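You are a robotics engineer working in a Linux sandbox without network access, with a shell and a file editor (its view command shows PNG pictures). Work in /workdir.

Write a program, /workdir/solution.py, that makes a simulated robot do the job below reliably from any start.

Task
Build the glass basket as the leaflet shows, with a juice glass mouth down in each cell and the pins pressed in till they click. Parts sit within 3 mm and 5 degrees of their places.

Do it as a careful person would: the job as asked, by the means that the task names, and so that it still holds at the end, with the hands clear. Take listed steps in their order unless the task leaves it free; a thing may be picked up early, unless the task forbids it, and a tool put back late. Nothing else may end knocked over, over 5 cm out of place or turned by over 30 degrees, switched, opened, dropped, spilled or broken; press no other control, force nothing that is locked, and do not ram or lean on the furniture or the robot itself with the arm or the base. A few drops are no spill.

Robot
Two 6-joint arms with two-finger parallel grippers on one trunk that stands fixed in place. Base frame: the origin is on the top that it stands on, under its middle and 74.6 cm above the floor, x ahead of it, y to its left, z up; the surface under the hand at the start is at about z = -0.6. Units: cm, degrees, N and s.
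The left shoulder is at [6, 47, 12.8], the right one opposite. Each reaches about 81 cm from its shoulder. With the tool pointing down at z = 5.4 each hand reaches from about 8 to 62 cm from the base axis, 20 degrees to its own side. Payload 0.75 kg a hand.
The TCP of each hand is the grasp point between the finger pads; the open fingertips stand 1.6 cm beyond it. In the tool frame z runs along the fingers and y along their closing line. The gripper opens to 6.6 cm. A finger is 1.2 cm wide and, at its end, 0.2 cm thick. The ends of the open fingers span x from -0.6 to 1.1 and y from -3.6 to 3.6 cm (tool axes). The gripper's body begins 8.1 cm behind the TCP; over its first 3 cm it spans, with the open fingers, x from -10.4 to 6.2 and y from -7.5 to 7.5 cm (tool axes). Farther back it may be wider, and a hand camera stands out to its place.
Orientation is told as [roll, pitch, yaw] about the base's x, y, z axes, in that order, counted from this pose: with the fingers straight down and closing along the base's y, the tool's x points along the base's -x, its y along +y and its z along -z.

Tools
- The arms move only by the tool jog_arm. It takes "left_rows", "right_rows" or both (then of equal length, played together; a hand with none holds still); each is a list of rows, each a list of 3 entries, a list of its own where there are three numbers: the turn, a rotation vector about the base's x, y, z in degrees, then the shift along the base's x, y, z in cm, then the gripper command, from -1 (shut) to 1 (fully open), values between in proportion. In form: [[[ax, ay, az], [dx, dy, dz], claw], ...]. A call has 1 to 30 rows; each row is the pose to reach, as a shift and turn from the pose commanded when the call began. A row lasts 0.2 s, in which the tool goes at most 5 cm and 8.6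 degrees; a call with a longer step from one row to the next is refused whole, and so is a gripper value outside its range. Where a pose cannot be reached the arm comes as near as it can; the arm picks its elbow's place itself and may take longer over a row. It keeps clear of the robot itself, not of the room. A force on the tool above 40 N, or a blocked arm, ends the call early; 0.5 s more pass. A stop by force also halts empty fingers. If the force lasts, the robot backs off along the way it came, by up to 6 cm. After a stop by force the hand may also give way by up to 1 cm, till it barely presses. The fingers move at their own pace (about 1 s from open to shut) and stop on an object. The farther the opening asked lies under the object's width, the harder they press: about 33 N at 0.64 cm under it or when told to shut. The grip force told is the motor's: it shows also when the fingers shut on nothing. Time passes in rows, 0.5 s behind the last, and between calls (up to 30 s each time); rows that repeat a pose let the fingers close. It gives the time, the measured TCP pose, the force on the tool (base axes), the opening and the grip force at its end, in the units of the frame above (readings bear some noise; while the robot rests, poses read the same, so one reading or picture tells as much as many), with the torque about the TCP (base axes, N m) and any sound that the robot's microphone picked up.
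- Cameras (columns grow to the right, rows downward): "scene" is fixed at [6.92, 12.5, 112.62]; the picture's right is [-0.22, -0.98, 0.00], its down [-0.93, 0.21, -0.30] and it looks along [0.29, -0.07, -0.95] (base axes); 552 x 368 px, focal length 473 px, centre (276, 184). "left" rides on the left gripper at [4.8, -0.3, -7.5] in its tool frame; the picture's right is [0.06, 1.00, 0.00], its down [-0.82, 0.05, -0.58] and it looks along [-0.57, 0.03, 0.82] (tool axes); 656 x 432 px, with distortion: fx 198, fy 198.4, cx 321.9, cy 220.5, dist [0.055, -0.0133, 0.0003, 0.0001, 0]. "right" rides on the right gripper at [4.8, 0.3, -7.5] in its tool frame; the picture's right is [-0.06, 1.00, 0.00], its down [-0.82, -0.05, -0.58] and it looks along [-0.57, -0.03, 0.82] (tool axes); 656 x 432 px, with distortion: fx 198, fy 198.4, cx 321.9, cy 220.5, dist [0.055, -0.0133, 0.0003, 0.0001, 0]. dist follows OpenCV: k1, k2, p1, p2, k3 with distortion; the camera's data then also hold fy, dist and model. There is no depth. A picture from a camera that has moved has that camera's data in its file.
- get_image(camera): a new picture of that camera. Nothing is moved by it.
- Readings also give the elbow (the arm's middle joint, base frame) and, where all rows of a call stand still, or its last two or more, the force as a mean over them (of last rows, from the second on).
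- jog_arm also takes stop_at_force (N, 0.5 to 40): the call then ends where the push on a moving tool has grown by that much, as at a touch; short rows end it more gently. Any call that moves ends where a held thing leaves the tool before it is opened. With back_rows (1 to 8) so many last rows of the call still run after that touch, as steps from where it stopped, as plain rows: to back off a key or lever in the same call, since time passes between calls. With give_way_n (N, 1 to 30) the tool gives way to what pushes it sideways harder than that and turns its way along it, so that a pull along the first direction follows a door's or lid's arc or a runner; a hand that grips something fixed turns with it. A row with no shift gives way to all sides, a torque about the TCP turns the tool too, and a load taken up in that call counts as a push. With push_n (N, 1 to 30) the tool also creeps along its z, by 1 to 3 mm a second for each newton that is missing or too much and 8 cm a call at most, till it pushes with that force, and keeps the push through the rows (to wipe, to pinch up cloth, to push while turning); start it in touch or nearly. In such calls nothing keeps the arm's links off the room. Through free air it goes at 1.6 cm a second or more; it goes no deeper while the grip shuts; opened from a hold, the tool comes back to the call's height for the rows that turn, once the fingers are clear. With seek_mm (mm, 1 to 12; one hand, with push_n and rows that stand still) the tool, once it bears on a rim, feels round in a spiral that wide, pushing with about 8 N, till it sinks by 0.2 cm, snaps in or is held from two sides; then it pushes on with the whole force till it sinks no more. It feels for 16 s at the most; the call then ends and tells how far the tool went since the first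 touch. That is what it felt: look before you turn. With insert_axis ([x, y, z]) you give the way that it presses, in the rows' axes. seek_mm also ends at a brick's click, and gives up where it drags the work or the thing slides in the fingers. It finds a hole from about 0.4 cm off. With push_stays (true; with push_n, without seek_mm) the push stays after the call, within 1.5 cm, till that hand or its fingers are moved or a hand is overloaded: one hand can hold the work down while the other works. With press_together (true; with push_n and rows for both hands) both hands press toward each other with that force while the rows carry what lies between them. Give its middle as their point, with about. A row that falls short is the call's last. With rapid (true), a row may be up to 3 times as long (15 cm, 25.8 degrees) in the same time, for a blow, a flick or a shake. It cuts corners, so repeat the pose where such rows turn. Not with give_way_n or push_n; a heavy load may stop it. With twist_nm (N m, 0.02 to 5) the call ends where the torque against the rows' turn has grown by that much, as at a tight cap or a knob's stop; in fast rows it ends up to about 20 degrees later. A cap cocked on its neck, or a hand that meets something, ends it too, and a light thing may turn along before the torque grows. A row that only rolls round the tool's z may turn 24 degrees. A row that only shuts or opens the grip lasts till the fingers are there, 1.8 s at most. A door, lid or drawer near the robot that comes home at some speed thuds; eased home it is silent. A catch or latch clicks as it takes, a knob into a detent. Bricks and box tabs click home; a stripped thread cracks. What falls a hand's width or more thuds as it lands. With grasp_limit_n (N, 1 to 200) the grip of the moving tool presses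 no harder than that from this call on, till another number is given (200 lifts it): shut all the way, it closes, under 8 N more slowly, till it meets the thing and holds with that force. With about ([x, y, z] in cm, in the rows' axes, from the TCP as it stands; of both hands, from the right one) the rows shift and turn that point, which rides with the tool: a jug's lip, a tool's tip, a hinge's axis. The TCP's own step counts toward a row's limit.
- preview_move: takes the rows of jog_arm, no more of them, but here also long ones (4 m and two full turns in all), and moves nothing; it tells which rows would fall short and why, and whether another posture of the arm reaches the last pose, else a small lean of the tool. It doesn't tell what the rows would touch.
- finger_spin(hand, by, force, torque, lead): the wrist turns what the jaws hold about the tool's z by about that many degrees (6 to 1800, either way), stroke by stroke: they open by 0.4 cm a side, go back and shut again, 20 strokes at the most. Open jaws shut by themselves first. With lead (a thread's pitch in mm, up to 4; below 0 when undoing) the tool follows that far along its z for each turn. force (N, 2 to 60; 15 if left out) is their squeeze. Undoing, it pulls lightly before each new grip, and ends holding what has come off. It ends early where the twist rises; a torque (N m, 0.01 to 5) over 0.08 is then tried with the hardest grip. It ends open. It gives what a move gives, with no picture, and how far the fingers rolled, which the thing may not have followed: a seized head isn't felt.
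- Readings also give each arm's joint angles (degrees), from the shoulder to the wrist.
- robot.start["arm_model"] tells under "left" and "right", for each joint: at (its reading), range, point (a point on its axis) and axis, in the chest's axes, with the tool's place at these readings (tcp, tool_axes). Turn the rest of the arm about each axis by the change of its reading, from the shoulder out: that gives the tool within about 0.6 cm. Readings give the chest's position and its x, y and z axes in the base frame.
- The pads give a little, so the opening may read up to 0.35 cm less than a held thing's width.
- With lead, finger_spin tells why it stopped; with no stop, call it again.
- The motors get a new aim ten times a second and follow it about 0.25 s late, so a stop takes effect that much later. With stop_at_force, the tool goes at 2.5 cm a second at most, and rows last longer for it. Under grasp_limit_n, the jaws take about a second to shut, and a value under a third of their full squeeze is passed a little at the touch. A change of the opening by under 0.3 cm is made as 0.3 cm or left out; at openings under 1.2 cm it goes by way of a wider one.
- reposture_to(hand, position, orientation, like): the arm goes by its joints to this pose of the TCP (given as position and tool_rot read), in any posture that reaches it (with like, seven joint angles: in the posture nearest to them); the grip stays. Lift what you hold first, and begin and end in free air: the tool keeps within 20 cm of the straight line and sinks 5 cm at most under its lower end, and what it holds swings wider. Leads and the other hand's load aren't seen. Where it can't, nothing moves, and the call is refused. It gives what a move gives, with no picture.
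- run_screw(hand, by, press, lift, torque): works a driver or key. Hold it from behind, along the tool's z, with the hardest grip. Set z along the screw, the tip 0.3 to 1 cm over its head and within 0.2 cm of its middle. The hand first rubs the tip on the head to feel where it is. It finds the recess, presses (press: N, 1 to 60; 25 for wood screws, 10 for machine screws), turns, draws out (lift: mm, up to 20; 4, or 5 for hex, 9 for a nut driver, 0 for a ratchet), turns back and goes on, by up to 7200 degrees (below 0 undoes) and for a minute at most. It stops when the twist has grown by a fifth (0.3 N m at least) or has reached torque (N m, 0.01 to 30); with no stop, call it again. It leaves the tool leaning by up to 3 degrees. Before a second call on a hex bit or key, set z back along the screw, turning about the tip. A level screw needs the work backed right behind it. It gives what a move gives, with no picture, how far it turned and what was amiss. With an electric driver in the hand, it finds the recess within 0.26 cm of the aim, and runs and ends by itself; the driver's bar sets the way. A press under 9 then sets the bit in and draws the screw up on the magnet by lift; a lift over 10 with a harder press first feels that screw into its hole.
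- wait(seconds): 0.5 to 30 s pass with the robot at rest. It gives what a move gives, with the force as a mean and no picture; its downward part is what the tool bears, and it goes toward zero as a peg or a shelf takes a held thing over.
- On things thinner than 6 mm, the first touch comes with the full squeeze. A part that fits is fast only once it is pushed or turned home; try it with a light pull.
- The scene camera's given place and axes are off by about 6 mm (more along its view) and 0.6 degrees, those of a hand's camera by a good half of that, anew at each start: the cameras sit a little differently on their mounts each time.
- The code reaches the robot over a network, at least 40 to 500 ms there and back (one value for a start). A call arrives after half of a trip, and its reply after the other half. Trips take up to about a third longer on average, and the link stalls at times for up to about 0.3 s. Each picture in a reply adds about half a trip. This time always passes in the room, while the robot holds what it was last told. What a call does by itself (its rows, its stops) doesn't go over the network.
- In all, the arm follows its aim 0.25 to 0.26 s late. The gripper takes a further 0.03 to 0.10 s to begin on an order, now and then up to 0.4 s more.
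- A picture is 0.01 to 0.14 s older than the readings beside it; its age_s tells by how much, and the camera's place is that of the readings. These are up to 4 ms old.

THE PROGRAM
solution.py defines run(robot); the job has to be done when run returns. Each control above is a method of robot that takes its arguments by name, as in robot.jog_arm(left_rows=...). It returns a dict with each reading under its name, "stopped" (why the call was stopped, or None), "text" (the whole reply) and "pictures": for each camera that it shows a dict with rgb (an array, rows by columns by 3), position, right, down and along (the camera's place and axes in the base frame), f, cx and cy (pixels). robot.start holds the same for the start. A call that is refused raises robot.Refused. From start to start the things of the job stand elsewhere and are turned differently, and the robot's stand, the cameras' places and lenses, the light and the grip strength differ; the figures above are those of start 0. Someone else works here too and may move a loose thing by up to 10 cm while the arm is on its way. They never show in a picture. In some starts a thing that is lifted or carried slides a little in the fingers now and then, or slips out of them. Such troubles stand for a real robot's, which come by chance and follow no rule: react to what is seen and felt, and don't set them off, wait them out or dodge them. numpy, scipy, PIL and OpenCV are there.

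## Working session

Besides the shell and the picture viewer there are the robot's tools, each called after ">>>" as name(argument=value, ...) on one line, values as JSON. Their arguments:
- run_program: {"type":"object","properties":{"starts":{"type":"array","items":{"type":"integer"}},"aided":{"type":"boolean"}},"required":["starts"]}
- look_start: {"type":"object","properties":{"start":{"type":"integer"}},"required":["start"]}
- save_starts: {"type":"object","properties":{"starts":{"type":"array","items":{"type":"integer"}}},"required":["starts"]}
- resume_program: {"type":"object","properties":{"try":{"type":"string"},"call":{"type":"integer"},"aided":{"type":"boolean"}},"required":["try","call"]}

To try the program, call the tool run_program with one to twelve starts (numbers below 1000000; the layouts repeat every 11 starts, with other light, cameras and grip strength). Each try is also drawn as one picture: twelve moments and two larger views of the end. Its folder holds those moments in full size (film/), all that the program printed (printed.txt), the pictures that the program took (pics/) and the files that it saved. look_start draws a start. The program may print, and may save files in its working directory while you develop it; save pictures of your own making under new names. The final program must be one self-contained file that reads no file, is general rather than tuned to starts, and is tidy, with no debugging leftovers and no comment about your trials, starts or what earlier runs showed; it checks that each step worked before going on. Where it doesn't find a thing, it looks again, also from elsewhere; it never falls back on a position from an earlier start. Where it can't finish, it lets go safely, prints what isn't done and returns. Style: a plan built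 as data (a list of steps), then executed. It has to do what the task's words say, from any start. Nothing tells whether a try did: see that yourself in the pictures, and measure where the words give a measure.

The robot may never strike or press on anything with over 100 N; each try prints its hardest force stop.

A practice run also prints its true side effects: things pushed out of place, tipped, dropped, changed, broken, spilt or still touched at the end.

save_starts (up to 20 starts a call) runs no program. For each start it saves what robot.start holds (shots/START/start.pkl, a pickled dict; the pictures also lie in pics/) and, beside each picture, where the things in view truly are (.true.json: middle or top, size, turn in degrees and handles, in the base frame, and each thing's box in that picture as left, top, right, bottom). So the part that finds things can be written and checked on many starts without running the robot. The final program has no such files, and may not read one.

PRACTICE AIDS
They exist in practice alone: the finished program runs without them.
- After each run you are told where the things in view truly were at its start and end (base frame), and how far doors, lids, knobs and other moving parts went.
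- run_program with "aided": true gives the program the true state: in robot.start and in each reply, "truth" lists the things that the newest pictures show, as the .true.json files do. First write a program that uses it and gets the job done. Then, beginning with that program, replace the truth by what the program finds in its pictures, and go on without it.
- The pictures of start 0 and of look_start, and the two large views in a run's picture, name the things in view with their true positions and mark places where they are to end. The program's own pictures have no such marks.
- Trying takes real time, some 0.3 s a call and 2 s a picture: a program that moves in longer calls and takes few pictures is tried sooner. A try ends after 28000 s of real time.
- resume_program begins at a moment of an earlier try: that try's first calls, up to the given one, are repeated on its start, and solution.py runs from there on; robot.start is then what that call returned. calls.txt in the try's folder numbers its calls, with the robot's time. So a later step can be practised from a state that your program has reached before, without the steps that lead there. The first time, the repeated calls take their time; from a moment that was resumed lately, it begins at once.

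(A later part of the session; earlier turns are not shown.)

>>> run_program(starts=[0,1,3,4,5,8])

```text
start 0: the program ran to its end; ended at 868 s after 585 calls; force stops 0; side effects: gr glass is still touched; picture: runs/013_start0/film.png
truly, at the start (base frame, cm): 
truly, at the end (base frame, cm): glass basket middle [32.2, -0.1, 2.9], turned -94.0 degrees; long divider middle [36.0, -0.3, 2.8], turned -94.0 degrees; short divider middle [32.8, 3.8, 2.8], turned 176.0 degrees; long divider middle [29.2, 0.2, 2.8], turned -94.0 degrees; short divider middle [32.3, -3.9, 2.8], turned 176.0 degrees; juice glass middle [33.0, 7.6, 4.6], turned -82.0 degrees; juice glass middle [39.7, 6.9, 4.6], turned -80.0 degrees; juice glass middle [26.3, 8.0, 4.6], turned -125.0 degrees; juice glass middle [33.0, 0.2, 4.6], turned 104.0 degrees; juice glass middle [39.3, -0.5, 4.6], turned 107.0 degrees; juice glass middle [26.1, -37.8, 4.5], turned 86.0 degrees; juice glass middle [30.6, -7.0, 15.9], turned -138.0 degrees; juice glass middle [38.6, -8.1, 4.6], turned 105.0 degrees; juice glass middle [25.8, 0.3, 4.6], turned 120.0 degrees; basket extender middle [33.4, 29.6, 1.9], turned -84.0 degrees; basket tag middle [53.2, -26.7, 2.9], turned -88.0 degrees
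built 11 troubles 3 585 the glass does not go into its place

start 1: the program ran to its end; ended at 854 s after 575 calls; force stops 0; side effects: gr extender is still touched; picture: runs/013_start1/film.png
truly, at the start (base frame, cm): 
truly, at the end (base frame, cm): glass basket middle [33.9, 5.3, 3.2], turned -80.0 degrees; long divider middle [37.6, 6.0, 3.1], turned -80.0 degrees; short divider middle [33.6, 9.2, 3.1], turned 10.0 degrees; long divider middle [30.9, 4.8, 3.1], turned -80.0 degrees; short divider middle [34.9, 1.6, 3.1], turned 10.0 degrees; juice glass middle [26.3, 12.1, 4.9], turned -77.0 degrees; juice glass middle [32.9, 12.9, 4.9], turned -106.0 degrees; juice glass middle [39.4, 14.1, 4.9], turned -107.0 degrees; juice glass middle [27.6, 4.3, 4.9], turned 108.0 degrees; juice glass middle [35.6, -2.0, 4.9], turned 126.0 degrees; juice glass middle [29.2, -3.6, 4.9], turned 127.0 degrees; juice glass middle [41.0, 6.9, 4.9], turned 141.0 degrees; juice glass middle [34.0, 5.3, 4.9], turned 130.0 degrees; juice glass middle [42.3, -1.1, 4.9], turned 126.0 degrees; basket extender middle [34.3, 5.3, 8.4], turned 100.0 degrees; basket tag middle [58.7, -21.0, 3.2], turned -81.0 degrees
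built 13 troubles 3 575 the basket is not to be seen

start 3: the program ran to its end; ended at 868 s after 576 calls; force stops 0; side effects: none; picture: runs/013_start3/film.png
truly, at the start (base frame, cm): 
truly, at the end (base frame, cm): glass basket middle [40.1, 0.6, 2.5], turned -92.0 degrees; long divider middle [43.7, 0.6, 2.4], turned -91.0 degrees; short divider middle [40.5, 4.5, 2.4], turned -2.0 degrees; long divider middle [37.0, 0.8, 2.4], turned -92.0 degrees; short divider middle [40.3, -3.2, 2.4], turned -2.0 degrees; juice glass middle [40.5, 8.2, 4.2], turned -75.0 degrees; juice glass middle [47.1, 8.1, 4.2], turned -60.0 degrees; juice glass middle [33.7, 8.6, 4.2], turned -75.0 degrees; juice glass middle [47.1, 0.2, 4.2], turned 148.0 degrees; juice glass middle [40.0, -6.7, 4.2], turned 118.0 degrees; juice glass middle [33.4, -6.7, 4.2], turned 89.0 degrees; juice glass middle [33.5, 0.9, 4.2], turned 89.0 degrees; juice glass middle [46.7, -7.3, 4.2], turned 88.0 degrees; juice glass middle [40.3, 0.9, 4.2], turned 133.0 degrees; basket extender middle [40.5, 0.6, 7.7], turned -92.0 degrees; basket tag middle [56.9, -22.9, 2.5], turned -91.0 degrees
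built 14 troubles 2 575 the rack is not where it was

start 4: the program ran to its end; ended at 1043 s after 561 calls; force stops 0; side effects: gr extender is still touched; picture: runs/013_start4/film.png
truly, at the start (base frame, cm): 
truly, at the end (base frame, cm): glass basket middle [33.6, 5.2, 3.2], turned -90.0 degrees; long divider middle [37.2, 5.3, 3.1], turned -90.0 degrees; short divider middle [33.9, 9.0, 3.1], turned 0.0 degrees; long divider middle [30.7, 5.2, 3.1], turned -90.0 degrees; short divider middle [34.0, 1.4, 3.1], turned 0.0 degrees; juice glass middle [40.1, 12.6, 4.9], turned -44.0 degrees; juice glass middle [27.5, 12.7, 4.9], turned -59.0 degrees; juice glass middle [33.8, 12.1, 4.9], turned -83.0 degrees; juice glass middle [33.6, 4.5, 4.9], turned 133.0 degrees; juice glass middle [33.6, -2.1, 4.9], turned 99.0 degrees; juice glass middle [27.8, -2.7, 4.9], turned 144.0 degrees; juice glass middle [40.9, 4.7, 4.9], turned 83.0 degrees; juice glass middle [27.3, 6.1, 4.9], turned 76.0 degrees; juice glass middle [40.6, -1.8, 4.9], turned 113.0 degrees; basket extender middle [34.0, 5.2, 8.4], turned -90.0 degrees; basket tag middle [53.4, -21.5, 3.2], turned -93.0 degrees
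built 13 troubles 2 561 the basket is not to be seen

start 5: the program ran to its end; ended at 1062 s after 657 calls; force stops 0; side effects: none; picture: runs/013_start5/film.png
truly, at the start (base frame, cm): 
truly, at the end (base frame, cm): glass basket middle [29.4, -0.4, 3.5], turned -89.0 degrees; long divider middle [33.1, -0.4, 3.4], turned -89.0 degrees; short divider middle [29.7, 3.5, 3.4], turned -179.0 degrees; long divider middle [26.4, -0.4, 3.4], turned -89.0 degrees; short divider middle [29.8, -4.3, 3.4], turned 1.0 degrees; juice glass middle [35.9, 8.3, 5.2], turned -66.0 degrees; juice glass middle [29.2, 7.6, 5.2], turned -111.0 degrees; juice glass middle [22.5, 8.0, 5.2], turned -113.0 degrees; juice glass middle [30.3, -0.4, 5.2], turned 107.0 degrees; juice glass middle [36.5, -7.9, 5.2], turned 95.0 degrees; juice glass middle [23.4, -7.5, 5.2], turned 118.0 degrees; juice glass middle [30.0, -8.2, 5.2], turned 101.0 degrees; juice glass middle [23.5, -0.3, 5.2], turned 127.0 degrees; juice glass middle [36.4, 0.3, 5.2], turned 101.0 degrees; basket extender middle [29.8, -0.3, 8.7], turned 91.0 degrees; basket tag middle [53.4, -27.5, 3.5], turned -87.0 degrees
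built 15 troubles 5 656 the rack is not where it was

start 8: the program ran to its end; ended at 1467 s after 799 calls; force stops 0; side effects: none; picture: runs/013_start8/film.png
truly, at the start (base frame, cm): 
truly, at the end (base frame, cm): glass basket middle [28.0, 5.0, 2.7], turned -89.0 degrees; long divider middle [31.6, 5.1, 2.6], turned -89.0 degrees; short divider middle [28.2, 8.9, 2.6], turned 1.0 degrees; long divider middle [24.9, 4.9, 2.6], turned -89.0 degrees; short divider middle [28.4, 1.2, 2.6], turned 1.0 degrees; juice glass middle [34.4, 13.7, 4.4], turned -60.0 degrees; juice glass middle [27.6, 12.7, 4.4], turned -103.0 degrees; juice glass middle [21.6, 13.2, 4.4], turned -109.0 degrees; juice glass middle [21.7, 5.2, 4.4], turned 89.0 degrees; juice glass middle [21.9, -2.1, 4.4], turned 91.0 degrees; juice glass middle [35.3, -1.7, 4.4], turned 105.0 degrees; juice glass middle [34.8, 6.0, 4.4], turned 81.0 degrees; juice glass middle [28.7, 6.0, 4.4], turned 121.0 degrees; juice glass middle [28.5, -2.0, 4.4], turned 134.0 degrees; basket extender middle [28.4, 5.0, 7.9], turned 91.0 degrees; basket tag middle [16.6, 4.8, 3.7], turned -89.0 degrees
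built 19 troubles 1 543 the basket is not to be seen
```

```bash
cd /workdir && wc -l src/*.py && ls runs | tail -20
```

```text
   92 src/a_math.py
   87 src/b_shape.py
  159 src/c_parts.py
  178 src/d_vision.py
   72 src/e_belief.py
  184 src/f_arm.py
  187 src/g_scene.py
  101 src/h_moves.py
  301 src/i_steps.py
 1361 total
008_start8
009_start8
010_start0
010_start3
010_start5
010_start8
011_start0
011_start1
011_start3
011_start4
011_start5
011_start8
012_start0
012_start4
013_start0
013_start1
013_start3
013_start4
013_start5
013_start8
```

```bash
cd /workdir && cp -r src bak/src_013 && cat src/a_*.py src/b_*.py src/c_*.py src/d_*.py
```

```text
import math
from collections import namedtuple
from functools import cache
from itertools import product

import cv2
import numpy as np
from scipy.linalg import block_diag
from scipy.spatial.transform import Rotation


# ---------------------------------------------------------------- geometry

EX, EY, EZ = np.eye(3)
FINGERS_DOWN = np.diag([-1.0, 1.0, -1.0])


def rot(vector):
    return cv2.Rodrigues(np.radians(vector))[0]


def rotvec(matrix):
    return np.degrees(Rotation.from_matrix(matrix[:3, :3]).as_rotvec())


def pose(place=(0, 0, 0), axes=np.eye(3)):
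    result = np.eye(4)
    result[:3, :3], result[:3, 3] = axes[:3, :3], place
    return result


def flat(x, y, z, yaw=0.0):
    return pose((x, y, z), rot(yaw * EZ))


def inv(frame):
    return pose(-frame[:3, 3] @ frame[:3, :3], frame[:3, :3].T)


def apply(frame, points):
    return np.asarray(points, float) @ frame[:3, :3].T + frame[:3, 3]


def norm(vectors):
    return np.linalg.norm(vectors, axis=-1)


def unit(vectors):
    vectors = np.asarray(vectors, float)
    return vectors / np.maximum(norm(vectors), 1e-9)[..., None]


def bearing(vector):
    return math.degrees(math.atan2(vector[1], vector[0]))


def wrap(angle, period=360.0):
    return (angle + period / 2) % period - period / 2


def lean(frame):
    """The angle between a frame's z and the z that it is given in."""
    return math.degrees(math.acos(np.clip(frame[2, 2], -1, 1)))


def gap_to(goal, frame):
    """The shift and the turn (six numbers) that take frame to goal."""
    return np.r_[goal[:3, 3] - frame[:3, 3], rotvec(goal[:3, :3] @ frame[:3, :3].T)]


def moved(frame, step, about=None):
    """The frame after a shift and a turn about its origin or another point."""
    about = frame[:3, 3] if about is None else about
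    turn = rot(step[3:])
    return pose(about + step[:3] - turn @ about, turn) @ frame


def raised(frame, height, up=EZ):
    return pose(height * up) @ frame


def aim(heading, tilt, roll=0.0):
    """Tool axes with the fingers tilted from straight down toward a heading."""
    return rot(heading * EZ) @ rot(-tilt * EY) @ rot(roll * EZ) @ FINGERS_DOWN


def tool_axes(roll_pitch_yaw):
    return Rotation.from_euler("xyz", roll_pitch_yaw, degrees=True).as_matrix() @ FINGERS_DOWN


def pairwise(items):
    return zip(items, items[1:])


# ---------------------------------------------------------------- shapes

CORNERS = ((1, 1), (-1, 1), (-1, -1), (1, -1))


def spokes(count):
    angles = np.arange(count) * 2 * math.pi / count
    return np.c_[np.cos(angles), np.sin(angles), np.zeros(count)]


class Shape:
    """A solid, as points on its edges (with both faces' normals) and blocks that hide."""

    def __init__(self, colour="grey"):
        self.colour = colour
        self.points, self.face_a, self.face_b = np.zeros((3, 0, 3))
        self.kinds, self.colours = np.zeros((2, 0), "U8")
        self.blocks = np.zeros((0, 4, 4))

    def add(self, other, frame=np.eye(4), edges=True):
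        """Take in another shape, or only what it hides."""
        self.blocks = np.vstack([self.blocks, other.blocks @ inv(frame)])
        if edges:
            self._append(apply(frame, other.points), other.face_a @ frame[:3, :3].T,
                         other.face_b @ frame[:3, :3].T, other.kinds, other.colours)
        return self

    def _append(self, points, face_a, face_b, kinds, colours):
        self.points = np.vstack([self.points, points])
        self.face_a = np.vstack([self.face_a, face_a])
        self.face_b = np.vstack([self.face_b, face_b])
        self.kinds = np.concatenate([self.kinds, kinds])
        self.colours = np.concatenate([self.colours, colours])

    def edge(self, start, end, face_a, face_b, kind="edge", spacing=0.5):
        count = max(1, round(norm(np.subtract(end, start)) / spacing))
        share = (np.arange(count)[:, None] + 0.5) / count
        self._append(start + share * np.subtract(end, start), [unit(face_a)] * count,
                     [unit(face_b)] * count, [kind] * count, [self.colour] * count)

    def outline(self, corners, normal, kind="edge", spacing=0.5, hole=False):
        """The edges round a flat face, or round a hole in it."""
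        corners = np.array(corners, float)
        following = np.roll(corners, -1, axis=0)
        sense = np.sign(np.cross(corners, following).sum(0) @ normal) * (-1 if hole else 1)
        for start, end in zip(corners, following):
            self.edge(start, end, normal, sense * np.cross(end - start, normal), kind, spacing)

    def panel(self, middle, half_u, half_v, normal, kind="edge", spacing=0.5, hole=False):
        self.outline([middle + a * half_u + b * half_v for a, b in CORNERS], normal, kind, spacing, hole)

    def circle(self, middle, radius, normal, kind="edge", count=16, hole=False):
        for out in spokes(count):
            point = middle + radius * out
            self.edge(point, point, normal, -out if hole else out, kind)

    def mantle(self, foot, foot_radius, height, top_radius, count=24, spacing=0.5):
        """A round upright face: only its lines on the silhouette ever show."""
        slope = (foot_radius - top_radius) / height * EZ
        half = rot(180 / count * EZ)
        for out in spokes(count):
            self.edge(foot + foot_radius * out, foot + top_radius * out + height * EZ,
                      half @ out + slope, half.T @ out + slope, "mantle", spacing)

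    def block(self, corner, opposite):
        """Stored as the map onto the cube from -1 to 1, a little undersize."""
        middle, half = np.add(corner, opposite) / 2, np.abs(np.subtract(corner, opposite)) / 2 - 0.02
        self.blocks = np.vstack([self.blocks, [pose(-middle / half, np.diag(1 / half))]])

    def round_block(self, foot, radius, height):
        for half in np.array([[0.92, 0.38, 0], [0.7, 0.7, 0], [0.38, 0.92, 0]]) * radius:
            self.block(foot - half, foot + half + height * EZ)

    def box(self, corner, opposite, spacing=0.5):
        """A block with the edges of its top and its upright edges."""
        middle, half = np.add(corner, opposite) / 2, np.abs(np.subtract(corner, opposite)) / 2
        self.block(corner, opposite)
        self.panel(middle + half * EZ, half * EX, half * EY, EZ, spacing=spacing)
        for a, b in CORNERS:
            self.edge(middle + half * (a, b, -1), middle + half * (a, b, 1), a * EX, b * EY, spacing=spacing)

    def plate(self, outline, thickness, kind="edge", spacing=0.5, hole=False):
        """Both faces of a plate that stands across x, from its (y, z) outline."""
        for side in (1, -1):
            self.outline([(side * thickness / 2, y, z) for y, z in outline], side * EX, kind, spacing, hole)


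# ---------------------------------------------------------------- parts
# A part's origin is the middle of its top as it stands in the finished basket,
# with x pointing away from the tag's pocket. The rack's origin is on the table.

INNER = np.array([9.8, 11.3, 0.0])
POST = np.array([10.6, 12.1, 0.0])
GROOVE = np.array([3.33, 3.83, 0.0])
SIDES = ((EX, EY), (-EX, EY), (EY, EX), (-EY, EX))
WALL, FLOOR, BASKET_HEIGHT, FRAME_HEIGHT, TAB_LENGTH = 0.5, -6.4, 7.0, 4.1, 0.85
DIVIDER_HEIGHT, DIVIDER_THICKNESS = 5.6, 0.4
GLASS_HEIGHT, GLASS_BASE, GLASS_MOUTH, TRAY_FLOOR = 9.0, 2.3, 2.7, 0.6
PIN_HEIGHT, PIN_HEAD, HEAD_RADIUS, SHAFT_RADIUS = 6.8, 1.32, 1.03, 0.31
TAG_HEIGHT, TAG_HALF, TAG_THICKNESS = 5.4, 2.18, 0.6
POCKET = np.array([-11.72, 0.0, -5.1])
RACK_FLOOR, RACK_PITCH, PIN_PITCH = 0.8, 3.0, 5.0
PIN_BLOCK = np.array([4.47, -17.5, 3.97])
TAG_STAND = np.array([3.49, -26.18, RACK_FLOOR])


def walls_shape(colour, height, slot_rows=()):
    shape = Shape(colour)
    shape.panel(0 * EZ, INNER * EX, INNER * EY, EZ, "rim", 0.4, hole=True)
    for out, along in SIDES:
        inside, outside, half = out * INNER, out * (INNER + WALL), along * INNER
        shape.edge(outside - 0.97 * half, outside + 0.97 * half, EZ, out, "rim", 0.4)
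        shape.block(inside - half - height * EZ, outside + half)
        for share in np.arange(10) - 4.5:
            for top, bottom in slot_rows:
                middle = share * along * (0.1733 * INNER + 0.116) + (top + bottom) / 2 * EZ
                for face, normal in ((outside, out), (inside, -out)):
                    shape.panel(face + middle, 0.25 * along, (top - bottom) / 2 * EZ, normal, "slot", 0.8, hole=True)
    for a, b in CORNERS:
        top = POST * (a, b, 0)
        shape.circle(top, 1.1, EZ, "post", 24)
        shape.circle(top, 0.36, EZ, "post", 12, hole=True)
        shape.round_block(top - height * EZ, 1.1, height)
    return shape


def basket_shape():
    shape = walls_shape("grey", BASKET_HEIGHT, ((-1.14, -2.68), (-3.33, -5.42)))
    for x in (np.arange(14) - 6.5) * 1.3:
        for y in (np.arange(16) - 7.5) * 1.3:
            shape.panel(np.array([x, y, FLOOR]), 0.425 * EX, 0.425 * EY, EZ, "grid", 1, hole=True)
    for out, along in SIDES:
        for middle in (out * INNER + along * GROOVE, out * INNER - along * GROOVE):
            shape.block(middle - 0.6 * along + FLOOR * EZ, middle + 0.6 * along - 0.55 * out - 0.5 * EZ)
    shape.block((-12.4, -2.55, -5.45), (-10.3, 2.55, -2.8))
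    return shape


def frame_shape():
    shape = walls_shape("green", FRAME_HEIGHT)
    foot = -FRAME_HEIGHT * EZ
    shape.panel(foot, INNER * EX, INNER * EY, -EZ, "rim", 0.4, hole=True)
    for out, along in SIDES:
        outside, half = out * (INNER + WALL), 0.97 * along * INNER
        shape.edge(foot + outside - half, foot + outside + half, -EZ, out, "rim", 0.4)
        for middle in (outside + 6.6 * along, outside - 6.6 * along):
            shape.box(middle - 0.9 * along - 3.06 * EZ, middle + 0.9 * along + 0.47 * out + foot - TAB_LENGTH * EZ)
    for a, b in CORNERS:
        shape.circle(foot + POST * (a, b, 0), 1.1, -EZ, "post", 24)
        shape.mantle(foot + POST * (a, b, 0), 1.1, FRAME_HEIGHT, 1.1)
    return shape


def slab_shape(colour, half, height, thickness, chamfer, notches=()):
    """An upright plate with chamfered corners, and notches in its top edge."""
    shape = Shape(colour)
    end = [(half - chamfer, -height), (half, chamfer - height), (half, -chamfer), (half - chamfer, 0)]
    shape.plate(end + list(notches) + [(-y, z) for y, z in end[::-1]], thickness, spacing=0.35)
    shape.block((-thickness / 2, -half, chamfer - height), (thickness / 2, half, -chamfer))
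    shape.block((-thickness / 2, chamfer - half, -height), (thickness / 2, half - chamfer, 0))
    return shape


def divider_shape(colour, half, slot):
    middle = -DIVIDER_HEIGHT / 2
    notch = ((0.68, 0), (0.28, -0.68), (0.28, middle), (-0.28, middle), (-0.28, -0.68), (-0.68, 0))
    shape = slab_shape(colour, half, DIVIDER_HEIGHT, DIVIDER_THICKNESS, 0.48,
                       [(at + y, z) for at in (slot, -slot) for y, z in notch])
    for cell in np.array([-1, 0, 1]) * (2 * half + 0.2) / 3:
        for y in (cell - 1.4, cell, cell + 1.4):
            shape.plate([(y + 0.3 * a, middle + 1.4 * b) for a, b in CORNERS], DIVIDER_THICKNESS, "slot", 0.9, hole=True)
    return shape


def glass_shape():
    shape = Shape("glass")
    mouth = -GLASS_HEIGHT * EZ
    shape.circle(0 * EZ, GLASS_BASE, EZ, "base", 36)
    shape.circle(mouth, GLASS_MOUTH, -EZ, "mouth", 36)
    shape.mantle(mouth, GLASS_MOUTH, GLASS_HEIGHT, GLASS_BASE, 36)
    shape.round_block(mouth, GLASS_BASE, GLASS_HEIGHT)
    shape.round_block(mouth, (GLASS_BASE + GLASS_MOUTH) / 2, 0.45 * GLASS_HEIGHT)
    return shape


def pin_shape():
    shape = Shape("red")
    shape.circle(0 * EZ, HEAD_RADIUS - 0.08, EZ)
    shape.circle(-PIN_HEAD * EZ, HEAD_RADIUS - 0.08, -EZ)
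    shape.mantle((0.15 - PIN_HEAD) * EZ, HEAD_RADIUS, PIN_HEAD - 0.3, HEAD_RADIUS, spacing=0.3)
    shape.mantle((0.5 - PIN_HEIGHT) * EZ, SHAFT_RADIUS, PIN_HEIGHT - PIN_HEAD - 0.5, SHAFT_RADIUS, spacing=0.3)
    shape.round_block(-PIN_HEAD * EZ, HEAD_RADIUS - 0.08, PIN_HEAD)
    return shape


def rack_shape():
    shape = Shape("white")
    shape.panel(np.array([4.4, -8.98, RACK_FLOOR]), 6.0 * EX, 20.92 * EY, EZ, "plate", 1)
    for x in np.arange(4) * RACK_PITCH:
        for a, b in CORNERS:
            shape.box((x + 0.3 * a, 5.22 * b, RACK_FLOOR), (x + 0.76 * a, 6.78 * b, 3.56))
    shape.colour = "grey"
    shape.box(PIN_BLOCK + (4, 4, 0), PIN_BLOCK - (4, 4, PIN_BLOCK[2] - RACK_FLOOR))
    shape.block(TAG_STAND - (0.7, 1.5, 0), TAG_STAND + (0.7, 1.5, 1.5))
    return shape


def fingertips_shape(gap):
    shape = Shape("dark")
    for side in (1, -1):
        near, far = np.array([[0.86, side * gap / 2, 1.6], [-0.09, side * gap / 2, 1.6]])
        back, slope = near + 0.22 * side * EY, np.array([0.226, 0.36 * side, -1])
        shape.edge(near, far, -side * EY, EZ, spacing=0.12)
        shape.edge(far, far - (0.672, 0, 4), -side * EY, (-1, 0, 0.168), spacing=0.15)
        shape.edge(back + 0.3 * slope, back + 3 * slope, (1, 0, 0.226), (0, side, 0.36), spacing=0.12)
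    return shape


def leaflet_shape():
    sheet, half = Shape("paper"), 21.2
    sheet.edge(-half * EY, half * EY, -EX, 9 * EX - EZ, "foot", 0.4)
    for side in (EY, -EY):
        sheet.edge(half * side, half * side + 10 * EZ, -EX, 9 * EX + side, "side", 0.25)
    sheet.block((0, -half, 0), (1.5, half, 32))
    return Shape().add(sheet, pose(0.2 * EZ, rot(25 * EY)))


@cache
def gripper_shape(gap):
    shape = Shape()
    for side in (1, -1):
        for start, end in pairwise((0, 0.7, 1.4, 2.2, 3.0, 4.0, 5.4)):
            back = (start + end) / 2
            shape.box((-0.09 - 0.168 * back, side * gap / 2, 1.6 - end),
                      (0.86 + 0.226 * back, side * (gap / 2 + 0.22 + 0.36 * back), 1.6 - start), 2)
        shape.box((-2.4, side * gap / 2, -8), (3.3, side * (gap / 2 + 3), -4.5), 2)
    for corner, opposite in (((-2.8, -7.7, -10.7), (3.3, 7.7, -7.8)), ((3, -1.7, -10), (6.4, 1.7, -7.2)),
                             ((-11.5, -2.5, -14.5), (-3, 2.5, -9.5)), ((-3.3, -3.3, -22.5), (3.3, 3.3, -10.5))):
        shape.box(corner, opposite, 2)
    return shape


FOREARM_SHAPE = Shape()
FOREARM_SHAPE.box((-2.5, -3, -28), (2.5, 3, 2.5), 3)


# ---------------------------------------------------------------- seeing

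REPEATING = ("slot", "grid")
BLUR = 0.25
FINGER_OUTLINE = np.array([[-4, 0.3, -6.3], [-1.3, 0, -5.5], [-0.09, 0, 1.6], [0.86, 0, 1.6], [0.86, 0.22, 1.6],
                           [2.1, 2.15, -3.75], [2.3, 4.0, -4], [2.3, 6.5, -4], [-3, 9, -5.5]])
Fit = namedtuple("Fit", "score count pose step information")


def sample(image, pixels):
    grid = pixels.astype(np.float32).reshape(len(pixels), -1, 2)
    return cv2.remap(image, grid, None, cv2.INTER_LINEAR).reshape(pixels.shape[:-1])


def hidden(points, eye, blocks):
    start = blocks[:, :3, :3] @ eye + blocks[:, :3, 3]
    rays = ((points - eye) @ blocks[:, :3, :3].reshape(-1, 3).T).reshape(len(points), len(blocks), 3) + 1e-9
    middle, half = -start / rays, 1 / np.abs(rays)
    enter, leave = (middle - half).max(2), (middle + half).min(2)
    return ((enter < leave) & (enter < 1) & (enter > 0)).any(1)


class View:
    """A hand camera's picture; it holds for as long as the hands rest."""

    def __init__(self, picture, hand):
        self.hand = hand
        self.focal = np.array([picture["f"], picture["fy"]])
        self.centre = np.array([picture["cx"], picture["cy"]]) - 0.5
        self.dist = picture["dist"][:4]
        rgb = cv2.GaussianBlur(picture["rgb"].astype(np.float32), (0, 0), 0.6)
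        fingers = np.zeros(rgb.shape[:2], np.uint8)
        for side in (1, -1):
            outline = (FINGER_OUTLINE + hand.gap / 2 * EY) * (1, side, 1)
            cv2.fillPoly(fingers, [self.pixels(apply(hand.pose, outline)).round().astype(np.int32)], 1)
        self.clear = 1 - cv2.dilate(fingers, np.ones((7, 7))).astype(np.float32)
        plain = rgb[::4, ::4][(fingers[::4, ::4] == 0) & (rgb[::4, ::4].max(2) < 245)] + 1
        self.rgb = rgb / np.median(plain / plain.mean(1, keepdims=True), axis=0)
        self.maps = {}

    def map(self, colour):
        """How much each pixel has of a colour."""
        if colour not in self.maps:
            r, g, b = np.moveaxis(self.rgb, -1, 0) / 130
            self.maps[colour] = {
                "grey": lambda: np.sqrt(1.1 * (r + g + b)),
                "dark": lambda: -np.log(np.maximum(r, g) + 0.06) / 2,
                "white": lambda: np.minimum(r, b),
                "paper": lambda: cv2.morphologyEx(np.minimum(r, b), cv2.MORPH_CLOSE, np.ones((9, 9))) / 2,
                "blue": lambda: b - (r + g) / 2,
                "yellow": lambda: np.minimum(r, 1.3 * g) - b,
                "green": lambda: g - (r + b) / 2,
                "red": lambda: r - (g + b) / 2,
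                "orange": lambda: r - b,
                "glass": lambda: np.maximum(1.5 * (g + b) - 3 * r - 4 * np.maximum(np.abs(g - b) - 0.1, 0), -0.1) / np.sqrt(g + 0.1),
            }[colour]()
        return self.maps[colour]

    def pixels(self, points):
        camera = self.hand.camera.pose
        points = (points - camera[:3, 3]) @ camera[:3, :3]
        x, y = np.moveaxis(points[..., :2] / np.maximum(points[..., 2:], 0.4 * norm(points)[..., None]), -1, 0)
        k1, k2, p1, p2 = self.dist
        r2 = x * x + y * y
        scale = 1 + r2 * (k1 + k2 * r2) + 2 * (p1 * y + p2 * x)
        return np.stack([x * scale + p2 * r2, y * scale + p1 * r2], -1) * self.focal + self.centre

    def edges(self, shape, frame, fine=True, most=1200):
        """The shape's edge points in view: index, pixel, outward direction, on silhouette, lit from above."""
        camera = inv(frame) @ self.hand.camera.pose
        back = unit(camera[:3, 3] - shape.points)
        facing = (shape.face_a * back).sum(1)
        shows_a, shows_b = facing > 0, (shape.face_b * back).sum(1) > 0
        shown = np.where(shape.kinds == "slot", facing > 0.68, (shows_a != shows_b) | (shows_a & (shape.kinds != "mantle")))
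        shown &= (back @ camera[:3, 2] < -0.41) & (fine | ~np.isin(shape.kinds, REPEATING))
        index = np.flatnonzero(shown)
        if len(index):
            index = index[sample(self.clear, self.pixels(apply(frame, shape.points[index]))) > 0.99]
        if len(index) > most:
            index = index[np.linspace(0, len(index) - 1, most).astype(int)]
        index = index[~hidden(shape.points[index], camera[:3, 3], shape.blocks)]
        points, silhouette = apply(frame, shape.points[index]), shows_a[index] != shows_b[index]
        a, b = shape.face_a[index] @ frame[:3, :3].T, shape.face_b[index] @ frame[:3, :3].T
        swap = b[:, 2:] > a[:, 2:]
        a, b = np.where(swap, b, a), np.where(swap, a, b)
        pixels = self.pixels(points)
        across = unit(self.pixels(points + 0.01 * unit(np.cross(a, b))) - pixels)[:, ::-1] * (1, -1)
        outward = self.pixels(points + 0.01 * np.where(silhouette[:, None], a + b, b - a)) - pixels
        across *= np.sign((outward * across).sum(1))[:, None]
        lit = (a[:, 2] > 0.6) & np.where(swap[:, 0], shows_b[index], shows_a[index])
        telling = silhouette | lit | (shape.colours[index] == "grey")
        return [values[telling] for values in (index, pixels, across, silhouette, lit)]

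    def contrast(self, fall, colours, silhouette, lit):
        """How much edge points look as they should, given how a map falls across each."""
        grey = fall(self.map("grey"))
        strength = np.maximum(grey, -np.where(lit, 0.3 * silhouette, 1)[:, None] * grey)
        for colour in set(colours) - {"grey"}:
            mixed = np.maximum(fall(self.map(colour)), 0) * silhouette[:, None]
            mixed += strength * (lit * (1 - 0.5 * silhouette))[:, None]
            strength[colours == colour] = mixed[colours == colour]
        return strength

    def measure(self, shape, frame, reach):
        """Where the shape's edges truly run, sought up to reach pixels to both sides."""
        index, pixels, across, silhouette, lit = self.edges(shape, frame, fine=reach <= 3)
        if not len(index):
            return index, pixels, across, np.zeros(0)
        steps = np.arange(-reach - 1.5, reach + 1.6, 0.5)
        lines, aside = pixels[:, None] + steps[:, None] * across[:, None], across[:, None, ::-1] * (0.8, -0.8)

        def fall(image):
            profile = sample(image, lines + aside) + sample(image, lines - aside)
            return (profile[:, :-4] - profile[:, 4:]) / 2

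        strength = self.contrast(fall, shape.colours[index], silhouette, lit) * (sample(self.clear, lines[:, 2:-2]) > 0.5)
        before, here, after, steps = strength[:, :-2], strength[:, 1:-1], strength[:, 2:], steps[3:-3]
        merit = ((here >= before) & (here > after)) * np.minimum(here, 0.25) * np.exp(-1.4 * (steps / reach) ** 2)
        best = np.arange(len(index)), merit.argmax(1)
        weight = np.clip((here[best] - 0.03) / 0.15, 0, 1) * (merit[best] > 0)
        offset = steps[best[1]] + 0.25 * (after - before)[best] / np.maximum(2 * here - before - after, 1e-6)[best]
        return index, pixels + (offset * (weight > 0))[:, None] * across, across, weight

    def search(self, shape, guesses, span, most=6):
        """Poses on the guesses' level, up to span to their sides, where the outline meets edges."""
        turns, slopes, found = spokes(12)[:, :2], {}, []
        for colour in set(shape.colours):
            image = cv2.GaussianBlur(self.map(colour), (0, 0), 0.8)
            rise = np.stack([cv2.Sobel(image, -1, 1, 0), cv2.Sobel(image, -1, 0, 1)], -1)
            met = (cv2.dilate(np.clip(-rise @ turn / 0.6 - 0.15, 0, 1) * self.clear, np.ones((5, 5))) for turn in turns)
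            slopes[colour] = np.stack([np.pad(np.where(self.clear, cv2.GaussianBlur(layer, (0, 0), 1.5), 0.2), 1,
                                              constant_values=0.2) for layer in met])
        near, far = np.arange(-2.75, 3, 0.5), 6.0 * np.arange(-round(span / 6), round(span / 6) + 1)
        shifts = np.array(list(product(near, near, [0])))
        for guess, x, y in product(guesses, far, far):
            frame = pose((x, y, 0)) @ guess
            index, _, across, silhouette, lit = self.edges(shape, frame, fine=False, most=200)
            useful = np.where(shape.colours[index] == "grey", lit, silhouette)
            index, turn = index[useful], (across[useful] @ turns.T).argmax(1)
            pixels = self.pixels(apply(frame, shape.points[index]) + shifts[:, None]) + 1.5
            column, row = np.moveaxis(np.clip(pixels, 0, np.add(self.clear.shape[::-1], 1)).astype(int), -1, 0)
            total = np.zeros(len(shifts))
            for colour in slopes:
                own = shape.colours[index] == colour
                total += slopes[colour][turn[own], row[:, own], column[:, own]].sum(1)
            found.append((total.max() / (len(index) + 15), pose(shifts[total.argmax()]) @ frame))
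        chosen = []
        for _, frame in sorted(found, key=lambda entry: -entry[0]):
            if len(chosen) < most and all(norm(gap_to(frame, other) / (1.5, 1.5, 1.5, 9, 9, 9)) > 1 for other in chosen):
                chosen.append(frame)
        return chosen

    def fit(self, shape, prior, covariance, step, reaches):
        """Draw a shape onto its edges, from a step off the prior pose and held to that by its covariance.

        A seventh unknown takes up the part of a pixel by which blur swells every outline.
        """
        stiffness, step = block_diag(np.linalg.inv(covariance), BLUR ** -2), np.r_[step, 0]
        for reach in reaches:
            index, targets, across, weight = self.measure(shape, moved(prior, step[:6]), reach)
            if len(index) < 6:
                return Fit(0.0, len(index), prior, np.zeros(6), np.zeros((6, 6)))
            for _ in range(3):
                frame = moved(prior, step[:6])
                points = apply(frame, shape.points[index])
                misses = ((targets - self.pixels(points + 0.01 * np.eye(4, 3)[:, None])) * across).sum(2) - step[6]
                miss, pull = misses[3], (misses[3] - misses[:3]).T * 100
                slope = np.c_[pull, np.radians(np.cross(points - frame[:3, 3], pull)), np.ones(len(miss))]
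                trust = weight / (1 + (4 * miss / reach) ** 2) * min(1, 150 / len(miss)) * (4 / reach) ** 2
                known = slope.T @ (slope * trust[:, None]) + stiffness
                step = step + np.linalg.solve(known, slope.T @ (trust * miss) - stiffness @ step)
        _, kind, counts = np.unique(shape.kinds[index], return_inverse=True, return_counts=True)
        met = np.bincount(kind, np.minimum(1, 2 * weight) * np.exp(-miss ** 2)) / counts
        score = math.exp(np.average(np.log(met + 0.02), weights=np.minimum(counts, 40)) - (step[6] / 1.5) ** 4)
        information = known - stiffness - np.outer(known[6], known[6]) / known[6, 6]
        return Fit(score, len(index), moved(prior, step[:6]), step[:6], information[:6, :6])
```

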